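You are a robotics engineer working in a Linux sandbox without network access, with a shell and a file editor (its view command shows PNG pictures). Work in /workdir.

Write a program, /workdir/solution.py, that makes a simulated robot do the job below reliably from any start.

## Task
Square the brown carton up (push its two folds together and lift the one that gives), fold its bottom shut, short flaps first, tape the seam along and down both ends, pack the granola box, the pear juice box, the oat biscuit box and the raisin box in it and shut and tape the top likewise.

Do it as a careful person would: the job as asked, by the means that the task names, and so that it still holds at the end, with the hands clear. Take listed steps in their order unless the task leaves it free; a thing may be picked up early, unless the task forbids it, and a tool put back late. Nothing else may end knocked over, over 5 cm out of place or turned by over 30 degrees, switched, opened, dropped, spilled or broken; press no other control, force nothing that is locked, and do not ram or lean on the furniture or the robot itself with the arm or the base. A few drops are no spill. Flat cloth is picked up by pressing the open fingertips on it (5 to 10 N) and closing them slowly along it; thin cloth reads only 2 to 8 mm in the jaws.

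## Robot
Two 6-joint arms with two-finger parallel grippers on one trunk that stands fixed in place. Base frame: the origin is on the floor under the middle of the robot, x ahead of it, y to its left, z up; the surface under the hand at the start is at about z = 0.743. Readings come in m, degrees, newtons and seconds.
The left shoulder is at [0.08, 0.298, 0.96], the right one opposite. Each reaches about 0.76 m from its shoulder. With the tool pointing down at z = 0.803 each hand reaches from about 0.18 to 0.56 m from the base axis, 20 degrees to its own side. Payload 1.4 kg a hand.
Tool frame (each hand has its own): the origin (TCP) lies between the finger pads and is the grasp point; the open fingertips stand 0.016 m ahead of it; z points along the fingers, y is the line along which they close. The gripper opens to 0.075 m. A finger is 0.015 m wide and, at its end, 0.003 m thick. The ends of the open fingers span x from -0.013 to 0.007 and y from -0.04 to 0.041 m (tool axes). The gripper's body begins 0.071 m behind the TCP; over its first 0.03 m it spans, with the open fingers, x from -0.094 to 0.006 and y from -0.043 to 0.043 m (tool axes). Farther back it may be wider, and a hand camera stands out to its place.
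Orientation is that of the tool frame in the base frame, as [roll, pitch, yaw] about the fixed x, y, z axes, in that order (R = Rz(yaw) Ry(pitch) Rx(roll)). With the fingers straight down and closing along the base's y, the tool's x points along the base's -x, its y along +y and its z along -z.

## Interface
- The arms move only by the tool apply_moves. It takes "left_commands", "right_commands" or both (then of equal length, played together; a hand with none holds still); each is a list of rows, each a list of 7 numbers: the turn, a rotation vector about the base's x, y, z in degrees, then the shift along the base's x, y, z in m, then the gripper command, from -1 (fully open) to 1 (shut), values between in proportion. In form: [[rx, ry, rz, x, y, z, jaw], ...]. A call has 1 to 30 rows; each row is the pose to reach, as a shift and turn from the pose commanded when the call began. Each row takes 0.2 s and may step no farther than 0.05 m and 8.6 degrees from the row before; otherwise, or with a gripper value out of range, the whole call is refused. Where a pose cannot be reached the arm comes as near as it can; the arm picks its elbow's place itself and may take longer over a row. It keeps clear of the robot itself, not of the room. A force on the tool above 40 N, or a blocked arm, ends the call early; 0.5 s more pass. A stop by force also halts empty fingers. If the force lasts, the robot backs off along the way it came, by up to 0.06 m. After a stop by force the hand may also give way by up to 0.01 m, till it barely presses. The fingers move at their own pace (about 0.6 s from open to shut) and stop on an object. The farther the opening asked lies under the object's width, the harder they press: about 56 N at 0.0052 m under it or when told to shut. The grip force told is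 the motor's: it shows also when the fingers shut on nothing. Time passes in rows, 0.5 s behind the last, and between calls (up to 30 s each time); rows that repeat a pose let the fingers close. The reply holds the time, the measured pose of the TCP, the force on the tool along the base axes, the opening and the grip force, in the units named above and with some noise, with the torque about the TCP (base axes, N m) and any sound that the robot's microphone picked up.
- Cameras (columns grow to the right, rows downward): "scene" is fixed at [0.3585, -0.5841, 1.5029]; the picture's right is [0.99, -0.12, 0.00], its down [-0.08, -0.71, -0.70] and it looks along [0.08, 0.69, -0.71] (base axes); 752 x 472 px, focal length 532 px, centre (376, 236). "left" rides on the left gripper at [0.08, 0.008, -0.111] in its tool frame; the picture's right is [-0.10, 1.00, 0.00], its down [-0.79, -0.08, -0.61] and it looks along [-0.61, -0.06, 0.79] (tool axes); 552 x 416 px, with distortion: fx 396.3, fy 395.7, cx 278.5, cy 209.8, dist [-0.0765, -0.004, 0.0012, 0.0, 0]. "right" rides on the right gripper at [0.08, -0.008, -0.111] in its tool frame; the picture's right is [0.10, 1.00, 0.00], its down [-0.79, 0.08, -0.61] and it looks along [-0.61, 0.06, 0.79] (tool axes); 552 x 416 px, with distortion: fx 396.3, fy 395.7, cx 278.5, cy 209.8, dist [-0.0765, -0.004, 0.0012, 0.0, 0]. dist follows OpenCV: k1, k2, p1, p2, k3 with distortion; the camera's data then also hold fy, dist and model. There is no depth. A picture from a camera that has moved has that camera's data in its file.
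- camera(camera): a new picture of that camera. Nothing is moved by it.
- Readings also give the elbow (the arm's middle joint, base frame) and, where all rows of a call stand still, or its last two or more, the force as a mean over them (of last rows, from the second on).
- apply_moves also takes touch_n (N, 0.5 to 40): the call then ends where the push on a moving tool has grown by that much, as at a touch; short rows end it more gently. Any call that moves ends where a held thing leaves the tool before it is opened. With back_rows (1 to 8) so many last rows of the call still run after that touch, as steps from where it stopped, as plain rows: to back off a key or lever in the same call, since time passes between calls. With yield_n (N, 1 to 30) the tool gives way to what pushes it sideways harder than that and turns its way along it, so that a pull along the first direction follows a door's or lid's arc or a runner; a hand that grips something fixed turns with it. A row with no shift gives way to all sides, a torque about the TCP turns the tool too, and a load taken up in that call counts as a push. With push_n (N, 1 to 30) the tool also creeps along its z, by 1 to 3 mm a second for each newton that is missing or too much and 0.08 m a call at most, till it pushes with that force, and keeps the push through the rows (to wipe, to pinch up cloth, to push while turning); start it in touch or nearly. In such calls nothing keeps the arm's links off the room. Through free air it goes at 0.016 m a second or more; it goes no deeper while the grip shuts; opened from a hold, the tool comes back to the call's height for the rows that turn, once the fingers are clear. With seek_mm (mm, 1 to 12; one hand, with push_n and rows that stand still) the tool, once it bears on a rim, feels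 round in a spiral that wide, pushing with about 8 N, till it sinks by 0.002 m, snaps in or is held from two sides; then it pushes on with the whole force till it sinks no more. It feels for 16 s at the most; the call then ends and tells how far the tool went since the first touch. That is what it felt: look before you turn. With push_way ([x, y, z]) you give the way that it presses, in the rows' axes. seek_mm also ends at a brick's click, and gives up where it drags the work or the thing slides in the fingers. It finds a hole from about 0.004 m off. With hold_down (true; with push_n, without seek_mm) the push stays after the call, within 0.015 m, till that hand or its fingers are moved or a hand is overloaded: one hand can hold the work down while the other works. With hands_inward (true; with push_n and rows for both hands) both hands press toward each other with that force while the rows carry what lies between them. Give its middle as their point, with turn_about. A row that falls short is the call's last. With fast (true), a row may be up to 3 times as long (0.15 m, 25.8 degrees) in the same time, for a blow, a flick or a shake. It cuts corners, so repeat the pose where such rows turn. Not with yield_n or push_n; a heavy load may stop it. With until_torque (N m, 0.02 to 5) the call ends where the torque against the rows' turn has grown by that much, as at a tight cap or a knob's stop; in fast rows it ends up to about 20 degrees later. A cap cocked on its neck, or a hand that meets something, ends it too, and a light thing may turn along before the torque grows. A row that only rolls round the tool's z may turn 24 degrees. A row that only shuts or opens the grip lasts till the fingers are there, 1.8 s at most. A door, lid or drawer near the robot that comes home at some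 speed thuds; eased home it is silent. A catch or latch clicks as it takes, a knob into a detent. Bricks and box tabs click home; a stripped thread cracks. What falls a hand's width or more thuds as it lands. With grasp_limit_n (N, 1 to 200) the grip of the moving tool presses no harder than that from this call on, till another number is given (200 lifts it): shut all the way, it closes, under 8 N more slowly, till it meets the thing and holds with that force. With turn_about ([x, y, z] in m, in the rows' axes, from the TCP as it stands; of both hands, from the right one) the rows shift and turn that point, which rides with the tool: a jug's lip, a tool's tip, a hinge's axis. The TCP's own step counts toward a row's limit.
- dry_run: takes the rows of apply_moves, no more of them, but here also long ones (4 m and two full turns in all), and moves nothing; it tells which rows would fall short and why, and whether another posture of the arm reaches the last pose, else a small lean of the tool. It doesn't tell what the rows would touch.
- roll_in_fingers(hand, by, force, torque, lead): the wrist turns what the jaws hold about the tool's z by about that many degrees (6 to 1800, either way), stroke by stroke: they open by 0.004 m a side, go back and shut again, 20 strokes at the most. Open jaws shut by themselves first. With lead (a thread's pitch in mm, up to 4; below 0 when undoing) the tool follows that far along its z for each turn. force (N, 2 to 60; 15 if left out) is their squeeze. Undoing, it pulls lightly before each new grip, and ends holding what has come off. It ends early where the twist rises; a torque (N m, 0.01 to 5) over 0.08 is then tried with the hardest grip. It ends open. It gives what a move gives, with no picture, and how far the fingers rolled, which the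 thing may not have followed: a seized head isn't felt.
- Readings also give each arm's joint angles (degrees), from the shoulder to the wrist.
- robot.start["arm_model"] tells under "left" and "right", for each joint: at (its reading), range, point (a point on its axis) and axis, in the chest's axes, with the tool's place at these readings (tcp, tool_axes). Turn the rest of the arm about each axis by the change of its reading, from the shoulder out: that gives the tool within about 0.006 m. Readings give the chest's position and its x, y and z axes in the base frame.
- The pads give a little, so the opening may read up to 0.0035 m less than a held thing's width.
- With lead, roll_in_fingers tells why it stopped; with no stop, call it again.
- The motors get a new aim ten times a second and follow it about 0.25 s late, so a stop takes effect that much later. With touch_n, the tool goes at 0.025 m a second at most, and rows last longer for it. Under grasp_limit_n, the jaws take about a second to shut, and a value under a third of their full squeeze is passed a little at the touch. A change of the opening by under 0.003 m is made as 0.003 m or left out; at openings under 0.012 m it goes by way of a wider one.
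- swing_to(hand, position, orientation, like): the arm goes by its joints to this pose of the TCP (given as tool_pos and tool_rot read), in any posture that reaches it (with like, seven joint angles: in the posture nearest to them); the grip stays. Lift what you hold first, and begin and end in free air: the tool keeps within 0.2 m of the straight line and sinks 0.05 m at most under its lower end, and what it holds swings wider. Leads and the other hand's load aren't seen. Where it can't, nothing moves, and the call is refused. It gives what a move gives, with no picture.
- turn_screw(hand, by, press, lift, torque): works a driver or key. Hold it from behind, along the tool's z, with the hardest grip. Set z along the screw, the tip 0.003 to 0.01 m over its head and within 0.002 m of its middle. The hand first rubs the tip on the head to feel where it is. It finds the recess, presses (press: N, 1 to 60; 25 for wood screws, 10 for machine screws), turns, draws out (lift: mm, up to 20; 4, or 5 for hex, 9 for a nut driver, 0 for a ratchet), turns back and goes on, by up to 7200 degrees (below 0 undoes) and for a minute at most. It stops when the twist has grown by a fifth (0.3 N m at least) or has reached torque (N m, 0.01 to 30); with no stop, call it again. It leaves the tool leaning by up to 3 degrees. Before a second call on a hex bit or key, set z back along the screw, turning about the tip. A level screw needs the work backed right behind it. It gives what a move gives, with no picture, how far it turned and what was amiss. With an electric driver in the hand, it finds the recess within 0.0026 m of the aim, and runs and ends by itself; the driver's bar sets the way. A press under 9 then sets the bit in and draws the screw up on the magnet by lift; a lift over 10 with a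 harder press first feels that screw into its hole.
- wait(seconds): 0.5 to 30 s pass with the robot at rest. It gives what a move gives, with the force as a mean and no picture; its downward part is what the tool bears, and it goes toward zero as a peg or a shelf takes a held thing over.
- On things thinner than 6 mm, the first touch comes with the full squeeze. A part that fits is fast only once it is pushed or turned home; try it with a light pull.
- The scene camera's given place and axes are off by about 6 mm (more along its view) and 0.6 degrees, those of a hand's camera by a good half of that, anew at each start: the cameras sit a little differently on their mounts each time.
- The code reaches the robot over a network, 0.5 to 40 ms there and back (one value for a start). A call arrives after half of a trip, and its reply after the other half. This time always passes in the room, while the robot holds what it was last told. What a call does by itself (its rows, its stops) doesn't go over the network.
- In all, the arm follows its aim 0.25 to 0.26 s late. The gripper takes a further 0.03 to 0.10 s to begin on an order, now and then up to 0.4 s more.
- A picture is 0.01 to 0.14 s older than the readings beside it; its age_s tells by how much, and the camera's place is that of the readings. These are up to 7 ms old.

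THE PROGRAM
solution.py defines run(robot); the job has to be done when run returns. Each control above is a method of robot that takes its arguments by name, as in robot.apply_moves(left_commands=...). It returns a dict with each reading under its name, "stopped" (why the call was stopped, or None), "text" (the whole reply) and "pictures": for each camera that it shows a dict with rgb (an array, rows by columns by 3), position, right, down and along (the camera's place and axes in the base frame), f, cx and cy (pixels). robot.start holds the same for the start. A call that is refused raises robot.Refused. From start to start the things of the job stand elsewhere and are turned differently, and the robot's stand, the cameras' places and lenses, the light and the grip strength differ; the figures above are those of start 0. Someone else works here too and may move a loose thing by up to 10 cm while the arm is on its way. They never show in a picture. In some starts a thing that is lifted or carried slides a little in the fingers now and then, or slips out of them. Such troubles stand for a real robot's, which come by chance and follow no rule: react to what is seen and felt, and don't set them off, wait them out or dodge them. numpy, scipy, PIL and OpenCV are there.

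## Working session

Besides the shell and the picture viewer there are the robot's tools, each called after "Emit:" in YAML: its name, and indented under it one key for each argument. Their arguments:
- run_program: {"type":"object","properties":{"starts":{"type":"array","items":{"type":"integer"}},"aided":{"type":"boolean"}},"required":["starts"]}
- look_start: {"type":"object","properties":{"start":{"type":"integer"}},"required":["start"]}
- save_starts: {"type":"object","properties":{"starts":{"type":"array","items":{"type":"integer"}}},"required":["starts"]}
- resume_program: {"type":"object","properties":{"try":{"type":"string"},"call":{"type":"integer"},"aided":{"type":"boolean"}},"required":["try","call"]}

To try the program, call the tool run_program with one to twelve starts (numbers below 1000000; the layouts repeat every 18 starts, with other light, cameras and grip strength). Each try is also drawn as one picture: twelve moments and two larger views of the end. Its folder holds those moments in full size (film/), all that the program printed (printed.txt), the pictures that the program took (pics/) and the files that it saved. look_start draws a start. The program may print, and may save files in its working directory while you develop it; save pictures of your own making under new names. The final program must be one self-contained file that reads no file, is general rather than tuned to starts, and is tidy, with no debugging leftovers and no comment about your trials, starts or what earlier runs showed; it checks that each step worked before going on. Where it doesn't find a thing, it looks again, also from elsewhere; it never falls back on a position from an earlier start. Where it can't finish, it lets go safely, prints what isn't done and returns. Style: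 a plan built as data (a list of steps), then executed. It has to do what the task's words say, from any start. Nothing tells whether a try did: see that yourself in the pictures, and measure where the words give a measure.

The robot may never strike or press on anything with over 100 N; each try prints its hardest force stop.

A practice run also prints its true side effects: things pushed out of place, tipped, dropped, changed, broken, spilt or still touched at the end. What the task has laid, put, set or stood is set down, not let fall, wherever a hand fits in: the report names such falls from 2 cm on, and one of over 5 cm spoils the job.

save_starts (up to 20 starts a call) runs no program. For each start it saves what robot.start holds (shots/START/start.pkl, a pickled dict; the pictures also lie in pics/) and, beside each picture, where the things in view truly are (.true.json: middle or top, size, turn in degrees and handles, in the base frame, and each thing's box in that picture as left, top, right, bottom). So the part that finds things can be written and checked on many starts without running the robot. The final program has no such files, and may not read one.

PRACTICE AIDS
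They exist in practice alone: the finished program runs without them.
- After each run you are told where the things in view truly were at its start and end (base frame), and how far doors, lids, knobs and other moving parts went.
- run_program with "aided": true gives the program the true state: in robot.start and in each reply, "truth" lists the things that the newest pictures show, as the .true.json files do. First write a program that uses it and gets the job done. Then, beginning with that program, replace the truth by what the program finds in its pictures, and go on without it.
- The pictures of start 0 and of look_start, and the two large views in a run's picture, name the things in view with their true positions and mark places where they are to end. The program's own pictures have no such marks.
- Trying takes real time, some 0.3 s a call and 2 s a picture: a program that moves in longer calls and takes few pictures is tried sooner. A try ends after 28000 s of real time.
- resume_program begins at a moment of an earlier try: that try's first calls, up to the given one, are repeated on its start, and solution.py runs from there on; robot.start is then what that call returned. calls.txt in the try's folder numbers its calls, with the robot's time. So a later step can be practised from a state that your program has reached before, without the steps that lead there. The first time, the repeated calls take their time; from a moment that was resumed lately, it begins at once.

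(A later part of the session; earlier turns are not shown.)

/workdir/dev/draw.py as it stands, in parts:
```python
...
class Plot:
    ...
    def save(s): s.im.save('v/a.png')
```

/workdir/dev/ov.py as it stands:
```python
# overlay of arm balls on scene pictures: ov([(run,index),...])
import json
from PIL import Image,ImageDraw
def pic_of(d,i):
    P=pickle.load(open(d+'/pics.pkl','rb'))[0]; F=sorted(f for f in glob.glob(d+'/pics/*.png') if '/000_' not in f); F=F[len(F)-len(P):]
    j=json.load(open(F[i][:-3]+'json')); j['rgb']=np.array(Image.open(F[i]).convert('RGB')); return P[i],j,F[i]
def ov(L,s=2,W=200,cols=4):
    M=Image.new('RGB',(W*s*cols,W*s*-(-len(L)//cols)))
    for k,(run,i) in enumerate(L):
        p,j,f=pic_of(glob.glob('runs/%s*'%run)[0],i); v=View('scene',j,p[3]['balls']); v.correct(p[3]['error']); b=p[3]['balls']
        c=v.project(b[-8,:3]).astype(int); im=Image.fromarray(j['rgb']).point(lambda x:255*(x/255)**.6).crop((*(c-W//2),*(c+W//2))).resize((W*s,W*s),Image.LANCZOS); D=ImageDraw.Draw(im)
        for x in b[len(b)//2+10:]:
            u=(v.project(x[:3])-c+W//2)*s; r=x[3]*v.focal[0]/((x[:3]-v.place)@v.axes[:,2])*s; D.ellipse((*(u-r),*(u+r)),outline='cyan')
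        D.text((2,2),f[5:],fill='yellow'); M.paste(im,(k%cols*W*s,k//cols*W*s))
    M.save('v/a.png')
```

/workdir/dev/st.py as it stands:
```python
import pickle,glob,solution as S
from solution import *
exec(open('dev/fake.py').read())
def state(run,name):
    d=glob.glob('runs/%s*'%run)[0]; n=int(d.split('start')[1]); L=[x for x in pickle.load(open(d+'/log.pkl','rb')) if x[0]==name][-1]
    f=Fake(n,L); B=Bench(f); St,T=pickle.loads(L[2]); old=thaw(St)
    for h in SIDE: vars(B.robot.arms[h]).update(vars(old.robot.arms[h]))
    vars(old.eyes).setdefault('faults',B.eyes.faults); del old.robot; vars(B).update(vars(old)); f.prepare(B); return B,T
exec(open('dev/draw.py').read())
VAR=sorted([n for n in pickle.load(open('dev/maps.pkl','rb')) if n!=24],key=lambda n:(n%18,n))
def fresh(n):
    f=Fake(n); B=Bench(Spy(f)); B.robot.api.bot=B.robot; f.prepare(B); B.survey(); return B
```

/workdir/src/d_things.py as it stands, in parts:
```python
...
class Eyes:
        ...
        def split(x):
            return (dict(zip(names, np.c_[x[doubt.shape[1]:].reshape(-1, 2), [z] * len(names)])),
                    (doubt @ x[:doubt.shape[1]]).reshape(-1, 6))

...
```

View /workdir/v/a.png

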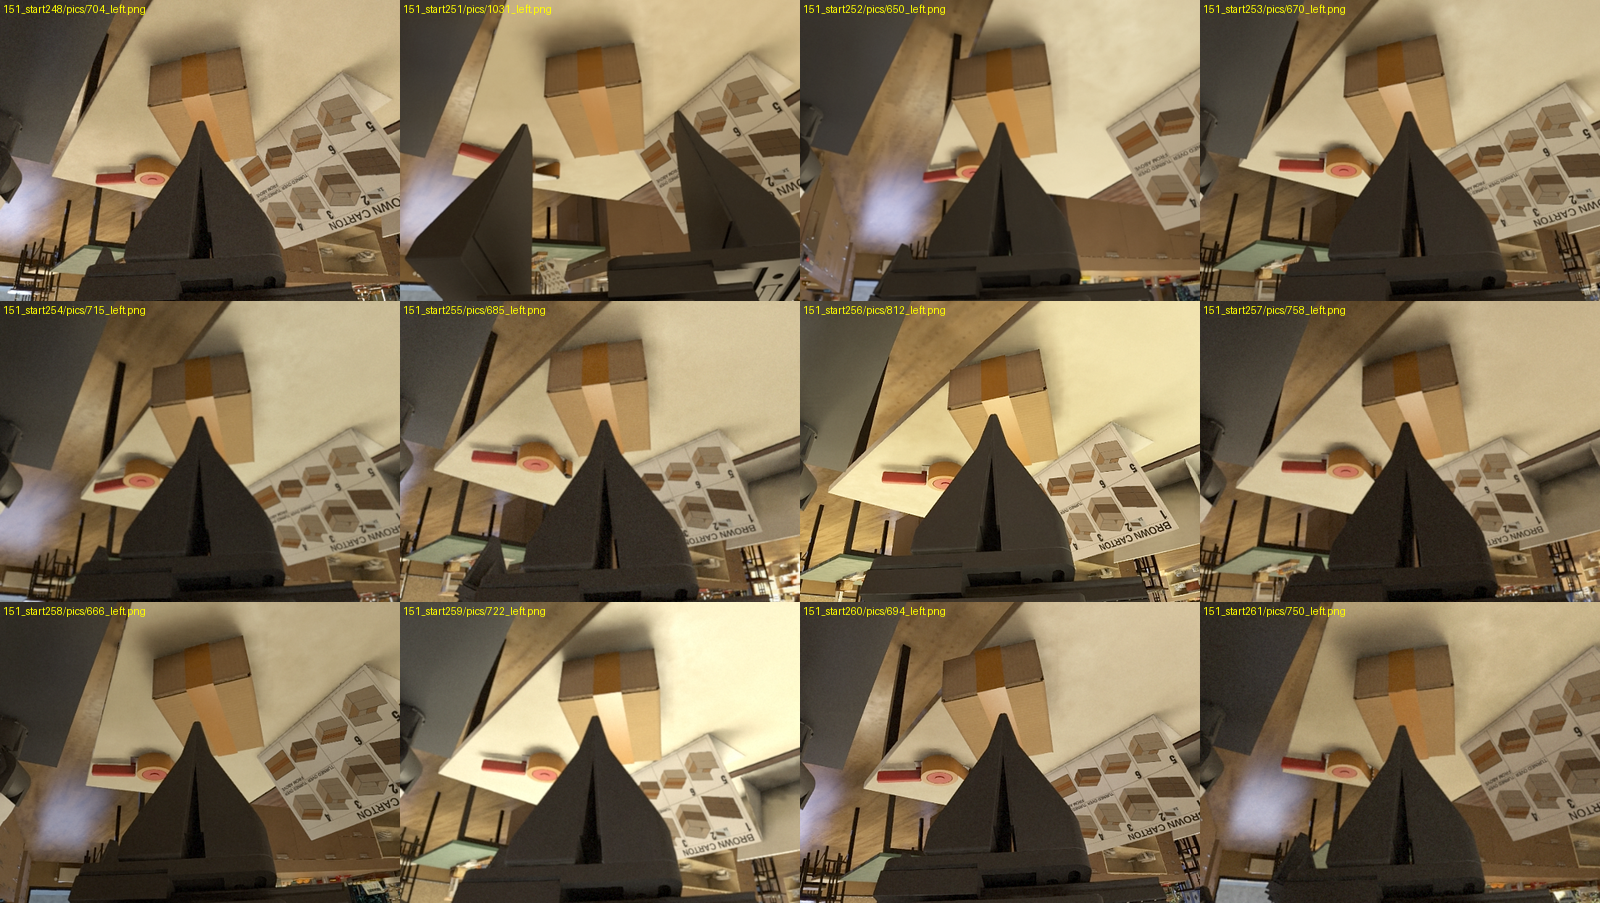

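View /workdir/runs/151_start251/film.png

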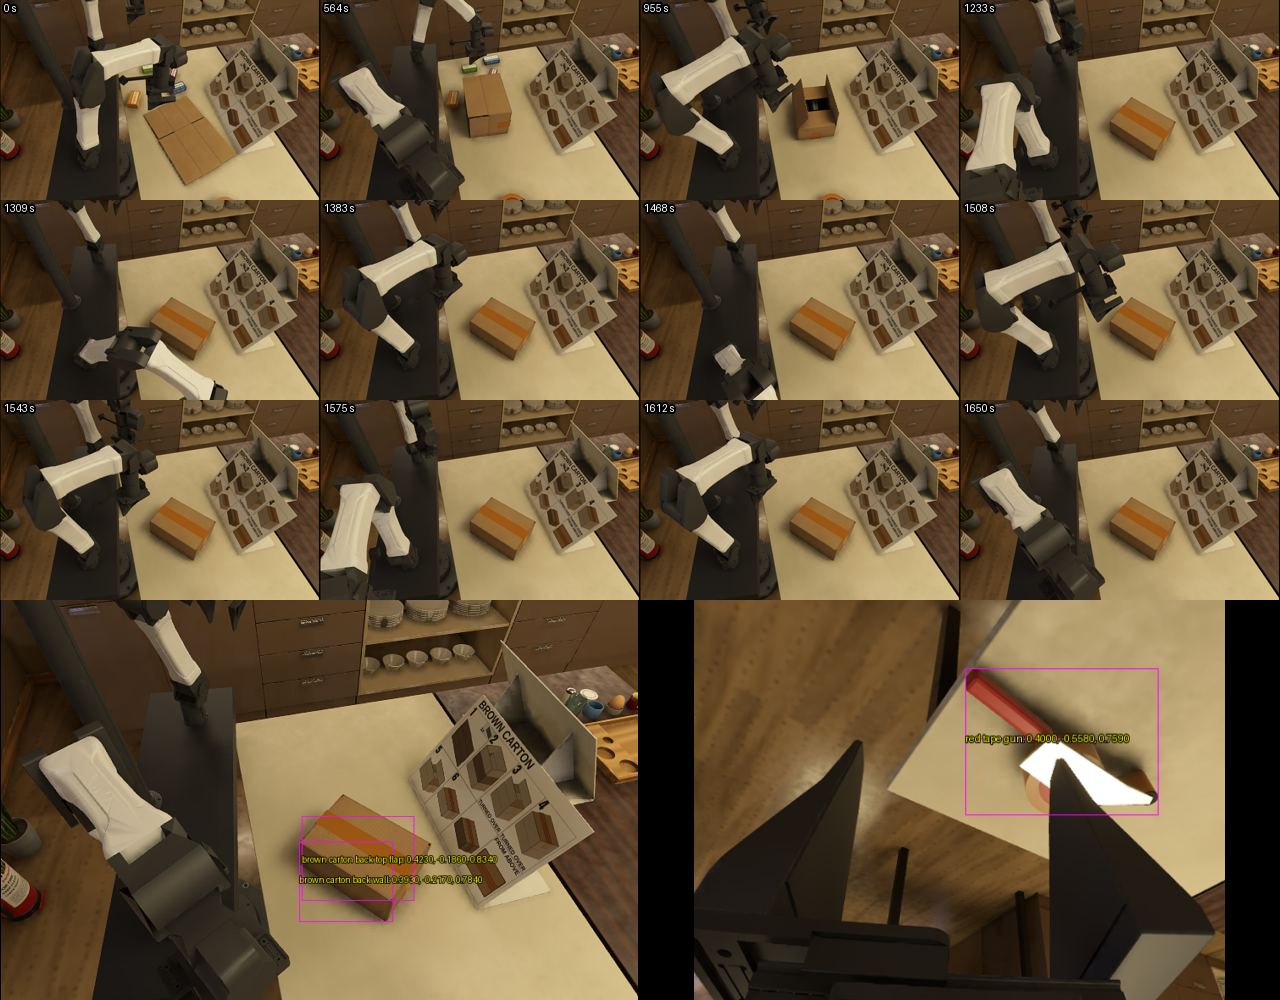

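```bash
cd /workdir && cat src/d_things.py; cat pv.py; ls runs/151_start251/pics | grep png | sort -n | awk -F_ '$1>600 && $1<720' | tr '\n' ' '
```

```text
# ---------------------------------------------------------------- the things and how they look

LENGTH, WIDTH, HEIGHT, FLAP = 0.244, 0.174, 0.101, 0.085     # the carton, between its creases
CARD = 0.0035
TABLE_SIZE = vec(0.7, 1.2, 0.2)
FLAT, GUN, LEAFLET = 'flat carton', 'tape gun', 'leaflet'
BOXES = ['granola box', 'pear juice box', 'oat biscuit box', 'raisin box']
SIZE = {'granola box': vec(0.095, 0.055, 0.036), 'pear juice box': vec(0.09, 0.05, 0.036),
        'oat biscuit box': vec(0.10, 0.052, 0.03), 'raisin box': vec(0.07, 0.048, 0.024),
        FLAT: vec(0.41, 0.27, 0.013), GUN: vec(0.307, 0.125, 0.058), LEAFLET: vec(0.42, 0.193, 0.265)}
STANCES = (0, 1, 2), (0, 2, 1), (1, 2, 0)                    # the order of a box's sizes when flat, on its side and on its end
# Parts of the gun as it lies on its side: x runs from the handle to the head, y toward the roll.
HANDLE, HANDLE_SIZE = vec(-0.09, -0.0185, 0.029), vec(0.125, 0.022, 0.026)
ROLL, ROLL_RADIUS, HUB_RADIUS = vec(0.032, 0.0075, 0.029), 0.055, 0.037
ROLLER, ROLLER_RADIUS = vec(0.141, -0.05, 0.029), 0.0125
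# Lowest and highest tones, measured from the tone of the table.
COLOUR = {'table': [(-0.45, -0.06, -0.075), (0.3, 0.075, 0.1)],
          'card': [(-1.9, 0.08, 0.05), (0.0, 0.36, 0.5)],
          FLAT: [(-0.85, 0.11, 0.12), (-0.1, 0.27, 0.38)],
          GUN: [(-2, 0.29, -0.16), (0.3, 2, 0.15)],
          'granola box': [(-2, 0.2, 0.66), (0.3, 0.6, 2)],
          'pear juice box': [(-2, -1, 0.1), (0.3, -0.16, 2)],
          'oat biscuit box': [(-2, -1, -1), (0.3, -0.15, -0.32)],
          'raisin box': [(-2, 0.22, -1.2), (0.3, 1.2, -0.24)]}
SHADED_COLOUR = {'granola box': [(-2.6, 0.4, 0.45), (0.3, 0.9, 2)],
                 'pear juice box': [(-2.6, -1, 0.17), (0.3, -0.03, 2)],
                 'oat biscuit box': [(-2.5, -1, -1), (0.3, 0.03, -0.15)],
                 'raisin box': [(-2.4, 0.38, -1.2), (0.3, 1.2, -0.05)]}


def looks_like(name, tones, colours=COLOUR):
    low, high = colours[name]
    return np.all((tones > low) & (tones < high), axis=-1)


def cuboid(block):
    """The top and the four sides of a block."""
    x, y, z = (block.R * block.size).T
    low = block.centre - (x + y + z) / 2
    return np.array([panel(low + z, x, y), panel(low, x, z), panel(low, y, z), panel(low + y, x, z), panel(low + x, y, z)])


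def rim(centre, radius):
    """A level circle, made of narrow panels."""
    corners = [centre + 1.01 * radius * Rz(a)[:, 0] for a in np.linspace(0, 360, 17)]
    return np.array([panel(a, b - a, 0.0005 * np.cross(UP, unit(b - a))) for a, b in zip(corners, corners[1:])])


@dataclass
class Thing:
    """Something that lies on the table; place is the middle of its underside."""
    name: str
    place: np.ndarray
    yaw: float
    stance: tuple = STANCES[0]
    tumbled: bool = False         # whether it may have come to rest on another face

    @property
    def size(self):
        return SIZE[self.name].take(self.stance)

    def at(self, local):
        return self.place + local @ Rz(self.yaw).T

    def blocks(self):
        R = Rz(self.yaw)
        if self.name == GUN:
            return [Block(self.at(HANDLE), R, HANDLE_SIZE), Block(self.at(ROLL), R, vec(0.1, 0.1, 0.058)),
                    Block(self.at(ROLLER + vec(-0.025, 0.015, 0)), R, vec(0.075, 0.055, 0.058))]
        if self.name == LEAFLET:
            return [Block(self.at(vec(0, -0.02, 0.13)), R @ Rx(-30), vec(0.42, 0.01, 0.305)),
                    Block(self.at(vec(0, 0.04, 0.07)), R, vec(0.36, 0.11, 0.14))]
        return [Block(self.at(UP * self.size / 2), R, self.size)]

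    def panels(self):
        if self.name == FLAT:
            return self.at(np.array([panel(vec(-0.205, -0.132, 0.007), vec(0.166, 0, 0.005), 0.264 * EY),
                                     panel(vec(-0.033, -0.1355, 0.013), 0.236 * EX, 0.271 * EY)]))
        if self.name == LEAFLET:
            return self.at(panel(vec(-0.21, -0.0965, 0.003), 0.42 * EX, vec(0, 0.153, 0.26)))[None]
        if self.name == GUN:
            rims = [rim(self.at(ROLL + 0.025 * UP), radius) for radius in (ROLL_RADIUS, HUB_RADIUS)]
            return np.concatenate([cuboid(self.blocks()[0]), *rims])
        return cuboid(self.blocks()[0])

    def covers(self, points, margin=0.0):
        """Which points of the plan lie on the thing's coloured parts."""
        local = ((points - self.place) @ Rz(self.yaw))[..., :2]
        if self.name == GUN:
            return (np.all(np.abs(local - HANDLE[:2]) < HANDLE_SIZE[:2] / 2 + 0.005 + margin, axis=-1)
                    | (np.linalg.norm(local - ROLL[:2], axis=-1) < HUB_RADIUS + margin))
        return np.all(np.abs(local) < self.size[:2] / 2 + margin, axis=-1)


CELL = 0.005
GRID = np.stack(np.meshgrid(np.arange(-0.25, 1.2, CELL), np.arange(-1.0, 0.9, CELL), 0.0, indexing='ij'), axis=-1)[:, :, 0]


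def top_view(views, name, z):
    """For each cell of the plan at height z, the share of the views that see a colour there, and their number."""
    cells = GRID + z * UP
    votes, count = np.zeros((2, *GRID.shape[:2]), np.float32)
    for view in views:
        shown = view.shows(cells)
        votes += shown * looks_like(name, sample(view.tones, view.project(cells)))
        count += shown
    return votes / np.maximum(count, 1), count


def best_overlay(name, inside, around, z, yaws):
    """The thing laid where its outline best separates the map `inside` from the map `around`."""
    half = int(np.linalg.norm(SIZE[name][:2]) / 2 / CELL) + 6
    local = GRID[:2 * half + 1, :2 * half + 1] - GRID[half, half]
    results = []
    for yaw in yaws:
        thing = Thing(name, ZERO, yaw)
        body = thing.covers(local)
        border = thing.covers(local, 0.025) & ~body
        score = (cv2.filter2D(inside, -1, np.float32(body / body.sum() - 0.5 * border / border.sum()))
                 + cv2.filter2D(around, -1, np.float32(0.5 * border / border.sum() - 0.5 * body / body.sum())))
        results.append((score.max(), Thing(name, GRID.reshape(-1, 3)[score.argmax()] + z * UP, yaw)))
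    return max(results, key=lambda result: result[0])


def gun_overlay(views, z):
    return best_overlay(GUN, top_view(views, GUN, z + 0.047)[0], top_view(views, 'table', z + 0.047)[0], z, range(0, 360, 6))


def flat_overlays(views, z):
    """The ways in which the flat carton may lie; there are many where the robot hides a part of it."""
    card, bare = top_view(views, FLAT, z + 0.01)[0], top_view(views, 'table', z)[0]
    overlays = [best_overlay(FLAT, card, 2 * bare, z, range(yaw, yaw + 20, 4)) for yaw in range(-160, 20, 20)]
    least = max(0.5, *(0.88 * score for score, _ in overlays))
    return [replace(flat, yaw=flat.yaw + turn) for score, flat in overlays if score > least for turn in (0, 180)]


def table_top(evidence, z):
    """The table's outline, laid where it holds the most evidence of being table."""
    marks, results = np.arange(-1.5, 1.5, 0.01), []
    for yaw in range(-65, 115):
        plan = np.histogram2d(*(GRID.reshape(-1, 3) @ Rz(yaw)).T[:2], marks, weights=evidence.ravel())[0]
        held = cv2.blur(plan, [round(100 * side) for side in TABLE_SIZE[1::-1]])
        middle = vec(*marks[list(np.unravel_index(held.argmax(), held.shape))], z - TABLE_SIZE[2] / 2)
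        results.append((held.max(), Block(Rz(yaw) @ middle, Rz(yaw), TABLE_SIZE)))
    return max(results, key=lambda result: result[0])[1]


def patches(view, name, z):
    """Patches of a box's colour that lie on the table: (area, pixel, whether all of it is in view), largest first.

    The roll of tape can have such a colour too; it is told by its red hub.
    """
    mask = cv2.morphologyEx(np.uint8(looks_like(name, view.tones)) * view.free, cv2.MORPH_OPEN, np.ones((2, 2)))
    count, labels = cv2.connectedComponents(cv2.dilate(mask, np.ones((11, 11))))
    found, table, red = [], looks_like('table', view.tones), looks_like(GUN, view.tones)
    for label in np.argsort(-np.bincount(labels[mask > 0], minlength=count))[:min(count - 1, 6)]:
        hull = cv2.convexHull(np.argwhere((labels == label) & (mask > 0))[:, ::-1])[:, 0]
        ground = view.at_height(hull, z)
        area = cv2.contourArea(np.float32(ground[:, :2]))
        ring = ground.mean(axis=0) + np.array([Rz(a)[:, 0] for a in range(0, 360, 10)]) * 0.085
        on_table = sample(np.uint8(table), view.project(ring)[None])[0][view.shows(ring)]
        hub = red[cv2.dilate(cv2.fillConvexPoly(np.zeros_like(mask), hull, 1), np.ones((21, 21))) > 0].mean() > 0.09
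        if 0.0006 < area < 0.016 and on_table.sum() > 0.25 * len(on_table) and ground[:, 0].mean() < 0.95 and not hub:
            whole = view.shows(view.at_height(hull + 3 * np.sign(hull - hull.mean(axis=0)), z)).all()
            found.append((area, (hull.min(axis=0) + hull.max(axis=0)) / 2, whole))
    return sorted(found, key=lambda patch: -patch[0])


# Standard deviations of a camera's faults: the turn and the shift of its mount, and the offsets of its arm's joints.
FAULTS = {'scene': np.repeat((0.45, 0.0045, 0, 0), 3),
          **dict.fromkeys(SIDE, np.r_[np.repeat((0.25, 0.003), 3), 0.45, 0.8, 0.5, 3, 1.5, 3])}


class Eyes:
    """The three cameras, with what has been learnt of their colour cast and their faults."""

    def __init__(self):
        self.white = {camera: np.zeros(3, np.float32) for camera in FAULTS}
        self.faults = dict.fromkeys(FAULTS, np.r_[np.zeros(6), SAG])

    def adjust(self, view):
        view.place, view.axes = view.given
        view.correct(view.error_from(self.faults[view.camera]))

    def doubt(self, views, shared=0.0):
        """Each view's pose is a little off on its own; `shared` adds a share of the faults that a camera has in all views."""
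        own = [np.repeat((0.7, 0.003) if view.camera in SIDE else (0.15, 0.002), 3) for view in views]
        columns = [np.diag(np.concatenate(own)) * (0.4 if shared else 1)]
        for camera, faults in self.faults.items() if shared else ():
            errors = np.array([[view.error_from(faults + nudge) if view.camera == camera else np.zeros(6) for view in views]
                               for nudge in (0, *np.diag(FAULTS[camera]) / 10)])
            columns.append(10 * shared * (errors[1:] - errors[0]).reshape(12, -1).T)
        return np.hstack(columns)

    def learn_faults(self, views, errors, shared):
        """Put down to the cameras' faults what the errors of their views have in common."""
        unknown = np.linalg.pinv(self.doubt(views, shared)) @ errors.ravel()
        for camera, share in zip(FAULTS, unknown[errors.size:].reshape(-1, 12)):
            self.faults[camera] = self.faults[camera] + shared * FAULTS[camera] * share
        for view in views:
            self.adjust(view)

    def learn_white(self, views, z):
        cells = GRID[110:200:2, 100:260:2].reshape(-1, 3) + z * UP
        for camera in self.white:
            tones = np.vstack([sample(view.tones, view.project(cells)[None])[0][view.shows(cells)]
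                               for view in views if view.camera == camera])
            if len(tones) > 100:
                low, high = np.percentile(tones[:, 0], (78, 96))
                self.white[camera] = np.median(tones[(tones[:, 0] >= low) & (tones[:, 0] <= high)], axis=0)
        for view in views:
            view.tones -= self.white[view.camera]

    def align_on_boxes(self, views, z):
        """Rough places of the boxes, and rough errors of the views, from the middles of their colours."""
        sightings = [(i, name, *found[0][1:]) for i, view in enumerate(views) for name in BOXES
                     if (found := patches(view, name, z + 0.02))]
        names = [name for name in BOXES if any(s[1] == name for s in sightings)]
        first = [np.median([views[i].at_height(pixel, z + 0.02)[:2] for i, n, pixel, _ in sightings if n == name], axis=0)
                 for name in names]
        doubt = self.doubt(views, 1.0)

        def split(x):
            return (dict(zip(names, np.c_[x[doubt.shape[1]:].reshape(-1, 2), [z] * len(names)])),
                    (doubt @ x[:doubt.shape[1]]).reshape(-1, 6))

        def misses(x):
            places, errors = split(x)
            off = np.array([(views[i].project(places[name] + 0.02 * UP, errors[i]) - pixel) / (4 if whole else 20)
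                            for i, name, pixel, whole in sightings]).ravel()
            return np.r_[off / (1 + off ** 2 / 4) ** 0.35, x[:doubt.shape[1]]]

        start = np.r_[np.zeros(doubt.shape[1]), np.ravel(first)]
        return split(optimize.least_squares(misses, start, x_scale='jac', max_nfev=15).x)

    def fit_things(self, views, things, spread=(0.01, 4.0), rise=0.001, shared=0.0):
        """Things moved to where their edges are seen; they rise or sink together. Only the leaflet may have the table's tone."""
        def moved(x):
            return [replace(t, place=t.place + vec(dx, dy, x[0]), yaw=t.yaw + turn)
                    for t, (dx, dy, turn) in zip(things, x[1:].reshape(-1, 3))]

        fit = fit_model(views, lambda x: np.concatenate([t.panels() for t in moved(x)]), np.zeros(1 + 3 * len(things)),
                        [rise] + [spread[0], spread[0], spread[1]] * len(things), self.doubt(views, shared),
                        lambda tones: ~looks_like('table', np.maximum(tones, (-0.4, -9, -9))) | (things[0].name == LEAFLET))
        return moved(fit.values), fit

    def best_of(self, views, guesses, spread, credit=1.0):
        """The best fit from several guesses; that from the first one counts `credit` times as much."""
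        results = [self.fit_things(views, [guess], spread) for guess in guesses]
        merits = [fit.evidence * fit.support for _, fit in results]
        things, fit = results[np.argmax([credit * merits[0], *merits[1:]])]
        return things[0], fit

    def locate(self, views, known, z):
        """A box or the gun, found by its colour and fitted by its edges; None where it is not seen."""
        if known.name == GUN:
            guesses = gun_overlay(views, z)[1:]
        else:
            seen = [view.at_height(pixel, z + 0.02) for view in views for _, pixel, _ in patches(view, known.name, z + 0.02)[:2]]
            places = [p for i, p in enumerate(seen) if all(norm(p - earlier) > 0.012 for earlier in seen[:i])]
            guesses = [replace(known, place=p - 0.02 * UP, yaw=yaw, stance=stance)
                       for p in places for yaw in range(0, 180, 30) for stance in STANCES[:None if known.tumbled else 1]]
        thing, fit = self.best_of(views, [known, *guesses], (0.008, 8), 1.2 if known.name == GUN else 1.0)
        return thing if fit.support > 0.57 and fit.evidence > 5 else None

    def survey(self, views, z):
        """Everything on the table, and the table's outline; learns the cameras' errors on the way."""
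        self.learn_white(views, z)
        places, rough = self.align_on_boxes(views, z)
        self.learn_faults(views, rough, 1.0)
        for shared in (0.6, 0.4, 0.5, 0.4):
            things = []
            for name, place in places.items():
                if near := sorted((v for v in views if v.shows(place)), key=lambda v: norm(v.place - place))[:4]:
                    guesses = [Thing(name, place * LEVEL + z * UP, yaw) for yaw in range(0, 180, 30)]
                    things.append(self.best_of(near, guesses, (0.008, 10))[0])
            if guesses := flat_overlays(views, z):
                things.append(self.best_of(views, guesses, (0.015, 4))[0])
            if not things:
                return {}, None
            things, fit = self.fit_things(views, things, (0.008, 3), 0.008, shared)
            self.learn_faults(views, fit.errors, shared)
            places, z = {thing.name: thing.place for thing in things if thing.name in BOXES}, things[0].place[2]
        bare, seen = top_view(views, 'table', z)
        score, gun = gun_overlay(views, z)
        if score > 0.58:
            things.append(self.best_of(views, [gun], (0.008, 5))[0])
        known = np.any([thing.covers(GRID, 0.0 if thing.name == FLAT else 0.03) for thing in things], axis=0)
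        table = table_top(np.where(known, 0.3, (2 * bare - 1) * np.minimum(seen, 2) / 2), z)
        strange = np.float32((1 - bare) * (seen > 0) * ~known * (table.distance(GRID + table.centre * UP) < -0.015))
        score, leaflet = best_overlay(LEAFLET, strange, bare, z, heading(table.R[:, 0]) - vec(82, 90, 98))
        if score > 0.2:
            guesses = [replace(leaflet, place=leaflet.at(vec(x, y, 0))) for x in np.arange(-2, 3) * 0.07 for y in (-0.08, -0.04, 0)]
            things.append(self.best_of(views, guesses, (0.02, 5))[0])
        return {thing.name: thing for thing in things}, table
import sys,glob
from PIL import Image,ImageDraw
# pv.py run_start cols scale i j k-l ... : pictures by their #number in out.txt
d=glob.glob('runs/%s'%sys.argv[1].replace('_','_start'))[0]; F=sorted(glob.glob(d+'/pics/*png'),key=lambda f:int(f.split('/')[-1].split('_')[0]))
import pickle; F=F[len(F)-len(pickle.load(open(d+'/pics.pkl','rb'))[0]):]
I=[i for a in sys.argv[4:] for i in range(int(a.split('-')[0]),int(a.split('-')[-1])+1)]; c=int(sys.argv[2]); s=float(sys.argv[3]); w,h=int(552*s),int(416*s)
M=Image.new('RGB',(w*c,h*-(-len(I)//c)))
for k,i in enumerate(I):
    im=Image.open(F[i-1]).convert('RGB')
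    if im.width>552: im=im.crop((63,0,689,472))
    im=im.resize((w,h),Image.LANCZOS).point(lambda x:255*(x/255)**.8); ImageDraw.Draw(im).text((2,2),'#%d %s'%(i,F[i-1].split('/')[-1]),fill='cyan'); M.paste(im,(k%c*w,k//c*h))
M.save('v/a.png')
637_left.png 638_right.png 639_scene.png 641_left.png 642_right.png 644_left.png 645_right.png 647_left.png 648_right.png 650_left.png 651_right.png 652_scene.png 654_left.png 655_right.png 657_left.png 658_right.png 660_left.png 661_right.png 663_left.png 664_right.png 665_scene.png 667_left.png 668_right.png 669_scene.png 671_left.png 672_right.png 673_scene.png 675_right.png 676_scene.png 678_left.png 679_right.png 680_scene.png 682_left.png 683_right.png 685_left.png 686_right.png 688_left.png 689_right.png 691_left.png 692_right.png 693_scene.png 695_left.png 696_right.png 698_left.png 699_right.png 701_left.png 702_right.png 704_left.png 705_right.png 706_scene.png 710_left.png 711_right.png 712_scene.png 714_right.png 715_scene.png 717_left.png 718_right.png 719_scene.png 
```

```bash
cd /workdir && cat src/c_view.py; cat dev/sv.py | head -60
```

```text
# ---------------------------------------------------------------- pictures

# Outlines of the two fingers in the left hand's picture, shut and fully open.
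FINGERS_SHUT = np.array([[(283, 160), (268, 205), (190, 315), (185, 350), (292, 350)],
                         [(283, 160), (298, 205), (378, 315), (392, 350), (288, 350)]])
FINGERS_OPEN = np.array([[(175, 180), (148, 215), (40, 325), (25, 350), (182, 350)],
                         [(387, 160), (420, 200), (530, 290), (552, 350), (405, 350)]])
TO_TONES = np.array([[0.35, 0.45, 0.2], [1, -1, 0], [0, 1, -1]], np.float32)


class View:
    """A picture with its camera. Its tones are logarithms: brightness, red over green, green over blue."""

    def __init__(self, camera, picture, balls, read=None, opening=0.0):
        self.camera, self.balls, self.read = camera, balls, read
        self.given = vec(*picture['position']), unit(np.array([picture[k] for k in ('right', 'down', 'along')], float)).T
        self.place, self.axes = self.given
        self.focal = vec(picture['f'], picture.get('fy', picture['f']))
        self.middle = vec(picture['cx'], picture['cy']) - 0.5
        self.k1, self.k2 = picture.get('dist', (0, 0))[:2]
        smooth = cv2.GaussianBlur(np.asarray(picture['rgb'], np.float32), (0, 0), 0.8)
        self.tones = np.log(smooth + 10) @ TO_TONES.T
        self.free = np.ones(smooth.shape[:2], np.uint8)
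        if camera in SIDE:
            self.free[342:] = 0
            for finger in FINGERS_SHUT + (FINGERS_OPEN - FINGERS_SHUT) * opening / FULL_OPENING:
                outline = np.int32([(278 + (u - 278) * SIDE[camera], v) for u, v in finger])
                cv2.fillPoly(self.free, [outline], 0)
                cv2.polylines(self.free, [outline], True, 0, 26)

    def pose(self, error):
        """The camera's place and axes with an error (turn, shift; in its own axes) taken into account."""
        pivot = vec(0, -0.005, 0.137) * (self.camera in SIDE)
        axes = self.axes @ from_rotvec(error[:3])
        return self.place + self.axes @ (pivot + error[3:]) - axes @ pivot, axes

    def correct(self, error):
        self.place, self.axes = self.pose(error)

    def error_from(self, faults):
        """The error of the given pose that comes of the camera's mount (six values) and its arm's offsets (six more)."""
        if self.camera not in SIDE:
            return faults[:6]
        p, R = forward(self.camera, np.array([self.read, really(self.camera, self.read, faults[6:])]))
        return faults[:6] + (np.array([to_rotvec(R[1] @ R[0].T), p[1] - p[0]]) @ self.given[1]).ravel()

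    def ignore(self, panels):
        for outline in np.int32(np.clip(self.project(panels), -9999, 9999)):
            cv2.fillPoly(self.free, [outline], 0)

    def project(self, points, error=None):
        place, axes = (self.place, self.axes) if error is None else self.pose(error)
        local = (points - place) @ axes
        xy = local[..., :2] / np.maximum(local[..., 2:], 0.01)
        r = np.minimum(np.sum(xy ** 2, axis=-1, keepdims=True), 2.5)
        return self.middle + self.focal * xy * (1 + self.k1 * r + self.k2 * r * r)

    def at_height(self, pixels, z):
        """Where the rays through pixels meet a level plane."""
        xy = seen = (pixels - self.middle) / self.focal
        for _ in range(4):
            r = np.sum(xy ** 2, axis=-1, keepdims=True)
            xy = seen / (1 + self.k1 * r + self.k2 * r * r)
        rays = xy @ self.axes[:, :2].T + self.axes[:, 2]
        return self.place + rays * (z - self.place[2]) / np.minimum(rays[..., 2:], -0.02)

    def shows(self, points):
        """Which points lie in the picture and are not hidden by the robot."""
        flat = points.reshape(-1, 3)
        u, v = np.rint(np.clip(self.project(flat), -9, 9999)).astype(int).T
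        rows, columns = self.free.shape
        shown = (u > 2) & (v > 2) & (u < columns - 3) & (v < rows - 3)
        shown[shown] = self.free[v[shown], u[shown]]
        rays, centres = flat[shown] - self.place, self.balls[:, :3] - self.place
        length = np.linalg.norm(rays, axis=1, keepdims=True)
        along = rays / length @ centres.T
        hit = np.sum(centres ** 2, axis=1) - along ** 2 < (self.balls[:, 3] + 0.012) ** 2
        past_trunk = self.place + rays * np.clip((0.85 - self.place[2]) / np.minimum(rays[:, 2:], -0.001), 0, 1)
        shown[shown] = ~np.any(hit & (along > 0) & (along < length), axis=1) & (TRUNK.distance(past_trunk) > 0)
        return shown.reshape(points.shape[:-1])


def sample(image, pixels):
    return cv2.remap(image, np.float32(pixels), None, cv2.INTER_LINEAR, borderMode=cv2.BORDER_REPLICATE)


def panel(corner, side, other_side):
    return np.array([corner, corner + side, corner + side + other_side, corner + other_side])


def behind(panels, eye, points, margin=0.004):
    """Which points are hidden from the eye by one of the rectangular panels."""
    corner, a, b = panels[:, 0], panels[:, 1] - panels[:, 0], panels[:, 3] - panels[:, 0]
    normal, rays = np.cross(a, b), points - eye
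    share = np.sum((corner - eye) * normal, axis=1) / (rays @ normal.T + 1e-15)
    hit = eye + rays[:, None] * share[..., None] - corner
    inside = [np.abs(np.sum(hit * side, axis=-1) / np.sum(side * side, axis=-1) - 0.5) < 0.5 for side in (a, b)]
    ahead = (1 - share) * np.linalg.norm(rays, axis=1, keepdims=True) > margin
    return np.any(inside[0] & inside[1] & (share > 0) & ahead, axis=1)


class Edges:
    """Short pieces of the panels' edges that a view shows, each with the steps in tone found across it."""

    def __init__(self, view, panels, error, likeness, reach):
        self.view = view
        starts, ends = panels.reshape(-1, 3), np.roll(panels, -1, axis=1).reshape(-1, 3)
        length = np.linalg.norm(view.project(starts, error) - view.project(ends, error), axis=1)
        count = np.clip(np.rint(length / 20), 1, 9).astype(int) * (length > 7)
        edge = np.repeat(np.arange(len(count)), count)
        share = np.concatenate([(np.arange(n) + 0.5) / max(n, 1) for n in count])
        spread = share[:, None] + np.linspace(-0.4, 0.4, 7) / count[edge, None]
        points = starts[edge, None] + (ends - starts)[edge, None] * spread[..., None]
        moved = copy.copy(view)
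        moved.correct(error)
        probes = points[:, ::3].reshape(-1, 3)
        seen = (moved.shows(probes) & ~behind(panels, moved.place, probes)).reshape(-1, 3).all(axis=1)
        middles = points[:, 3]
        twin = np.triu(np.linalg.norm(middles[:, None] - middles, axis=-1) < 0.003, 1)
        seen &= ~np.any(twin & seen[:, None], axis=0)
        self.edge, self.share = edge[seen], share[seen]
        self.normal, self.found, self.weight = np.zeros((0, 2)), np.zeros((0, 4)), np.zeros((0, 4))
        if seen.any():
            self.search(moved.project(points[seen]), moved.project(panels.mean(axis=1))[self.edge // 4], likeness, reach)

    def search(self, pixels, inner, likeness, reach):
        way = pixels[:, -1] - pixels[:, 0]
        normal = way[:, ::-1] * (1, -1) / np.linalg.norm(way, axis=1, keepdims=True)
        self.normal = normal * np.where(np.sum(normal * (pixels[:, 3] - inner), axis=1) < 0, -1, 1)[:, None]
        offsets = np.arange(-reach - 4, reach + 5)
        grid = (pixels[:, :, None] + self.normal[:, None, None] * offsets[:, None]).reshape(-1, len(offsets), 2)
        tones = sample(self.view.tones, grid).reshape(len(pixels), 7, -1, 3).mean(axis=1)
        free = sample(self.view.free, grid).reshape(len(pixels), 7, -1).min(axis=1)[:, 4:-4]
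        step = np.linalg.norm((tones[:, 4:-2] + tones[:, 5:-1] - tones[:, 2:-4] - tones[:, 1:-5]) * (0.5, 1, 1), axis=-1)
        before, here, after = step[:, :-2], step[:, 1:-1], step[:, 2:]
        weight = (here > before) * (here >= after) * free * here ** 2 / (here ** 2 + 0.16 ** 2)
        weight = weight * (0.15 + 0.85 * likeness(tones[:, 1:-7]))
        exact = offsets[4:-4] + np.clip(0.5 * (after - before) / np.maximum(2 * here - before - after, 1e-6), -0.5, 0.5)
        best = np.argsort(-weight, axis=1)[:, :4]
        self.weight = np.take_along_axis(weight, best, axis=1)
        self.found = np.take_along_axis(exact, best, axis=1) + np.sum(pixels[:, 3] * self.normal, axis=1, keepdims=True)

    def expected(self, panels, error):
        start, end = panels.reshape(-1, 3)[self.edge], np.roll(panels, -1, axis=1).reshape(-1, 3)[self.edge]
        return np.sum(self.view.project(start + (end - start) * self.share[:, None], error) * self.normal, axis=1)


@dataclass
class Fit:
    values: np.ndarray      # the model's parameters
    errors: np.ndarray      # the pose error of each view
    support: float          # the share of the expected edges that were found
    evidence: float         # how many pieces of edge were found


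def agree(slopes, found, weight, trials, blurs):
    """Pull trial solutions toward the nearest steps in tone; gives the best one and how well each piece fits."""
    for blur in blurs:
        miss = found - (trials @ slopes.T)[..., None]
        match = weight * np.exp(-0.5 * (miss / blur) ** 2)
        total = match.sum(axis=-1)
        score = np.log(0.25 + np.minimum(total, 1)).sum(axis=1) - 0.5 * np.sum(trials ** 2, axis=1)
        keep = np.argsort(-score)[:24]
        trust = match[keep] / (0.25 + total[keep, :, None]) / blur ** 2
        normal = (slopes.T * trust.sum(axis=-1)[:, None]) @ slopes + np.eye(slopes.shape[1])
        trials = np.linalg.solve(normal, (np.sum(trust * found, axis=-1) @ slopes)[..., None])[..., 0]
    return trials[0], np.minimum(total[keep[0]], 1)


def fit_model(views, model, start, doubt, view_doubt, likeness):
    """Fit model(values) -> panels to the edges in views, along with the views' own pose errors.

    doubt is the standard deviation of each value; view_doubt maps unit unknowns to the views' errors.
    """
    count = len(start)
    scale = linalg.block_diag(np.diag(doubt), view_doubt)
    origin = np.r_[start, np.zeros(6 * len(views))]
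    nudges = np.r_[np.asarray(doubt) * 0.01 + 1e-9, np.tile(np.repeat([0.01, 1e-4], 3), len(views))]
    unknown, match = np.zeros(scale.shape[1]), np.zeros(1)
    for reach, tries, blurs in ((36, 500, (9, 8, 7, 6, 5, 4, 3, 2.5, 2, 2)), (14, 60, (5, 4, 3, 2, 1.5, 1.5)),
                                (5, 0, (2, 1.5, 1.5))):
        x = origin + scale @ unknown
        panels, errors = model(x[:count]), x[count:].reshape(-1, 6)
        edges = [Edges(view, panels, error, likeness, reach) for view, error in zip(views, errors)]
        now = [e.expected(panels, error) for e, error in zip(edges, errors)]
        if sum(map(len, now)) < 4:
            return Fit(x[:count], errors, 0.0, 0.0)
        nudged = [model(x[:count] + nudge) for nudge in np.diag(nudges[:count])]
        by_value = np.vstack([np.array([e.expected(p, error) - n for p in nudged]).T
                              for e, error, n in zip(edges, errors, now)])
        by_error = linalg.block_diag(*[np.array([e.expected(panels, error + d) - n for d in np.diag(nudges[-6:])]).T
                                       for e, error, n in zip(edges, errors, now)])
        slopes = np.hstack([by_value, by_error]) / nudges @ scale
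        found = np.vstack([e.found for e in edges]) + (slopes @ unknown - np.concatenate(now))[:, None]
        scatter = np.random.default_rng(0).normal(0, reach / 36, (tries, len(unknown)))
        unknown, match = agree(slopes, found, np.vstack([e.weight for e in edges]),
                               np.vstack([unknown, unknown + scatter]), blurs)
    x = origin + scale @ unknown
    return Fit(x[:count], x[count:].reshape(-1, 6), float(match.mean()), float(match.sum()))
# python3 dev/sv.py [run_start ...] : offline survey on saved tours -> errors, v/a.png, dev/tours.pkl
import sys,os,io,contextlib,multiprocessing as mp
os.environ['OMP_NUM_THREADS']=os.environ['OPENBLAS_NUM_THREADS']='1'
exec(open('dev/spots.py').read())
def tours():
    o={}
    for d in sorted(glob.glob('runs/*')):
        if os.path.exists(d+'/pics.pkl') and os.path.exists(d+'/out.txt') and ('mark survey' in open(d+'/out.txt').read() or 'look the table over' in open(d+'/out.txt').read() or d[5:8]=='088') and d[5:8]>='047': o[int(d.split('start')[1])]=d
    return [d for d in o.values() if d!='runs/122_start11' and len(glob.glob(d+'/pics/????_*'))==0]
def tour_of(d):
    V=[];T={}
    for i in range(14 if d[5:8]<='088' else 18 if d[5:8]<='134' else 21):
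        V.append(raw_view(d,i)); T.update(V[-1].truth)
    return V,T
def one(d):
    V,T=tour_of(d); th,tab=Eyes().survey(V,.74); o=[]
    for n in (*BOXES,GUN,LEAFLET):
        x=T.get({GUN:'red tape gun'}.get(n,n)); t=th.get(n)
        o.append(n[:4]+(' MISSING' if not t else ' @%.0f,%.0f,%.0f'%(*t.place[:2]*1000,t.yaw) if not x else ' %.0f,%.0f,%.0f'%(*(t.place-vec(*x['centre']))[:2]*1000,wrap(t.yaw-x['yaw'],180 if 'box' in n else 360))))
    f=th.get(FLAT)
    if f:
        c=Carton(f.place,wrap(f.yaw+90)); k=truth_of(T,c); o.append('flat %s %.0f'%(((c.centre-k.get('p',c.centre))*1000).round(),wrap(f.yaw-T['brown carton']['yaw'])))
    return d,' | '.join(o),th,tab
if __name__=='__main__' and 'LIB' not in globals():
    D=['runs/'+a.replace('_','_start') for a in sys.argv[1:]] or tours(); P=Plot(len(D),6,190); M=pickle.load(open('dev/maps.pkl','rb'))
    with mp.Pool(2) as p:
        for i,(d,s,th,tab) in enumerate(p.imap(one,D)):
            print(d[5:],s,'table',tab.size[:2],'%.0f'%heading(tab.R[:,0]),flush=True); n=int(d.split('start')[1])
            if len(th)>=6: M[n]=({k:(t.place,t.yaw) for k,t in th.items()},vars(tab),None)
            B=type('B',(),dict(table=tab,things={k:v for k,v in th.items() if k!=FLAT})); P.cell(i,d[5:]); P.bench(B)
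            if FLAT in th: P.block(th[FLAT].blocks()[0],'brown')
    P.save(); pickle.dump(M,open('dev/maps.pkl','wb'))
```

```bash
cd /workdir && cat dev/spots.py | head -40; cat runs/151_start251/pics/675_right.json; cat > dev/t.py <<'EOF'
from PIL import Image,ImageDraw
d='runs/151_start251/pics/'
N='648_right 651_right 661_right 675_right 679_right 692_right 714_right 718_right'.split()
M=Image.new('RGB',(4*400,2*301))
for k,n in enumerate(N):
    im=Image.open(d+n+'.png').convert('RGB').resize((400,301),Image.LANCZOS); ImageDraw.Draw(im).text((3,3),n,fill='cyan'); M.paste(im,(k%4*400,k//4*301))
M.save('v/c.png')
EOF
python3 -c "exec(open('dev/t.py').read())"
```

```text
exec(open('dev/st.py').read()); exec(open('dev/ov.py').read())
CAMAX=np.array([[-0.10, -0.79, -0.61], [1.0, -0.08, -0.06], [0.0, -0.61, 0.79]])
def q_of(h,j):
    st=_ST; R0=Rotation.from_euler('xyz',st[h+'_tool_rot'],degrees=True).as_matrix(); ax=lambda j:np.array([j[k] for k in ('right','down','along')],float).T; j0=st['pictures'][h]
    A=CAMAX*(vec(1, SIDE[h], 1)[:, None] * vec(SIDE[h], 1, 1)); U,_,W=np.linalg.svd(ax(j)@A.T); R=U@W
    return inverse(h,vec(*j['position'])-R@vec(.08,.008*SIDE[h],-.111),R)[0]
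_ST=pickle.load(open('shots/0/start.pkl','rb'))
def raw_view(d,i):
    p,j,f=pic_of(d,i); m=p[3]; v=View(p[0],j,m['balls'],(m['read'] if 'read' in m else q_of(p[0],j)) if p[0] in SIDE else None,m['op']); v.rgb=j['rgb']; v.truth=p[2]; v.meta=m; v.t=p[1]; v.j=j; return v
def view_of(d,i,eyes=None):
    v=raw_view(d,i); m=v.meta
    if eyes: v.tones-=eyes.white[v.camera]; eyes.adjust(v)
    else: v.tones-=m['white']; v.correct(m['error'])
    return v
def true_thing(T,name,z):
    x=T[{GUN:'red tape gun'}.get(name,name)]; return Thing(name,vec(*x['centre'][:2],z),x['yaw'])
def draw(v,sets,scale=1):
    im=Image.fromarray(v.rgb).point(lambda x:255*(x/255)**.8); im=im.resize((im.width*scale,im.height*scale)); D=ImageDraw.Draw(im)
    for P,c in sets:
        for q in v.project(P): D.polygon([tuple((u+.5)*scale) for u in q],outline=c)
    return im
{"position": [0.2878, -0.5897, 0.9788], "right": [-0.4289, 0.9032, 0.0186], "down": [0.8544, 0.3989, 0.3331], "along": [0.2934, 0.1586, -0.9428], "f": 396.3, "cx": 278.5, "cy": 209.8, "fy": 395.7, "dist": [-0.0765, -0.004, 0.0012, 0.0, 0], "model": "radial", "age_s": 0.099}
```

View /workdir/v/c.png

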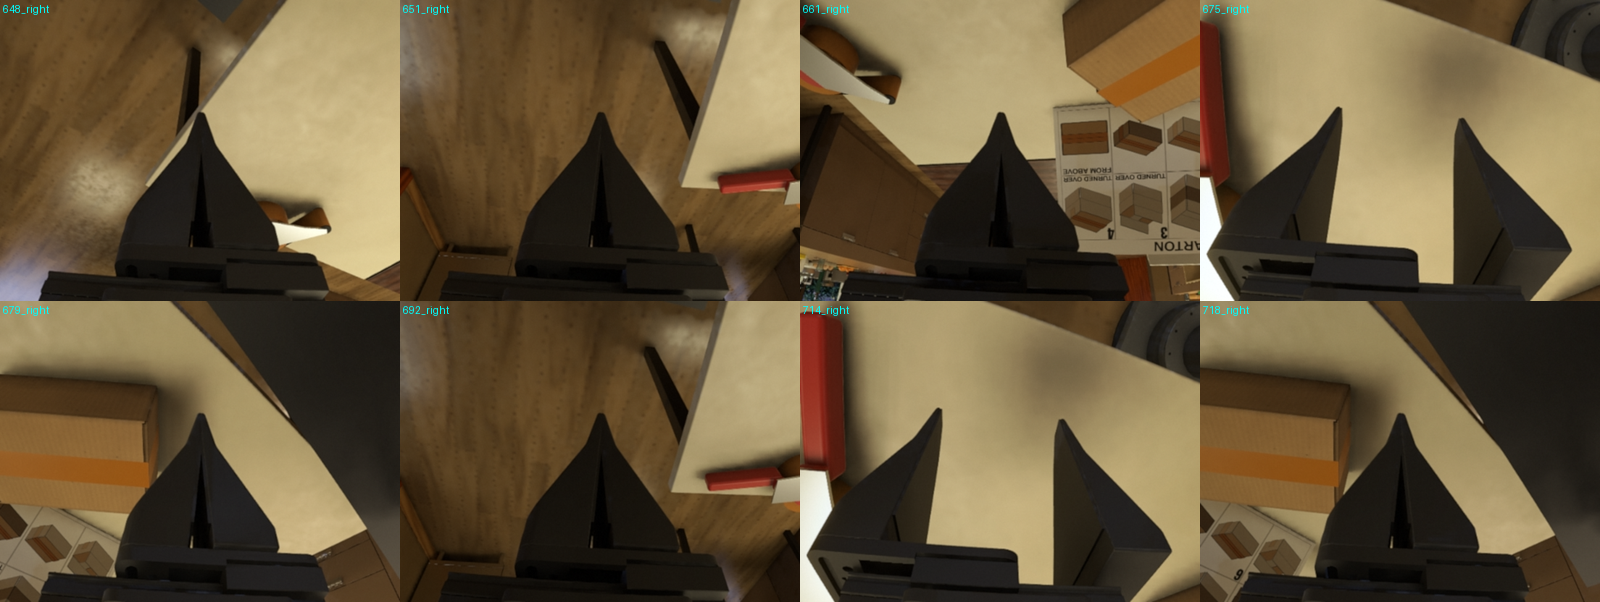

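```bash
cd /workdir && for d in runs/1[1-5]*; do for f in $d/printed.txt $d/out.txt; do if [ -f $f ] && grep -q "^[a-z].*right hand): the held thing left" $f; then echo "$d: $(grep -E '^(tape the|put the|draw the|Not done|GAVE)' $f | sed 's/the arms have stopped: stopped in //; s/ (right hand): the held thing left.*/ DROP/' | cut -c1-60 | uniq -c | tr -s ' ' | tr '\n' '|' | cut -c1-260)"; fi; done; done; echo; for r in $(ls runs | cut -d_ -f1 | uniq | awk '$1>=110'); do n=0; for d in runs/${r}_*; do [ -f $d/calls.txt ] && [ $(wc -l < $d/calls.txt) -gt 500 ] && n=$((n+1)); done; echo -n "$r:$n "; done
```

```text
runs/118_start206:  1 tape the top: row 6 DROP|
runs/118_start210:  1 tape the top: row 12 DROP|
runs/135_start1000:  1 tape the top: row 5 DROP| 1 put the tape gun back: the arms have stopped: a pose is out |
runs/151_start248:  1 tape the bottom: row 5 DROP|
runs/151_start251:  1 tape the top: row 15 DROP| 2 put the tape gun back: the tape gun is not found| 1 put the tape gun back: the tape gun has been moved| 7 put the tape gun back: the tape gun is not found| 1 Not done: put the tape gun back|
runs/151_start256:  1 tape the bottom: row 6 DROP|
runs/151_start258:  1 tape the bottom: row 16 DROP|

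110:0 111:0 112:0 113:0 114:0 115:0 116:0 117:0 118:11 119:9 120:1 121:1 122:11 134:3 135:4 136:1 137:1 138:1 139:1 140:1 141:12 142:11 143:1 144:1 145:1 146:1 147:1 148:1 149:1 150:1 151:12 
```

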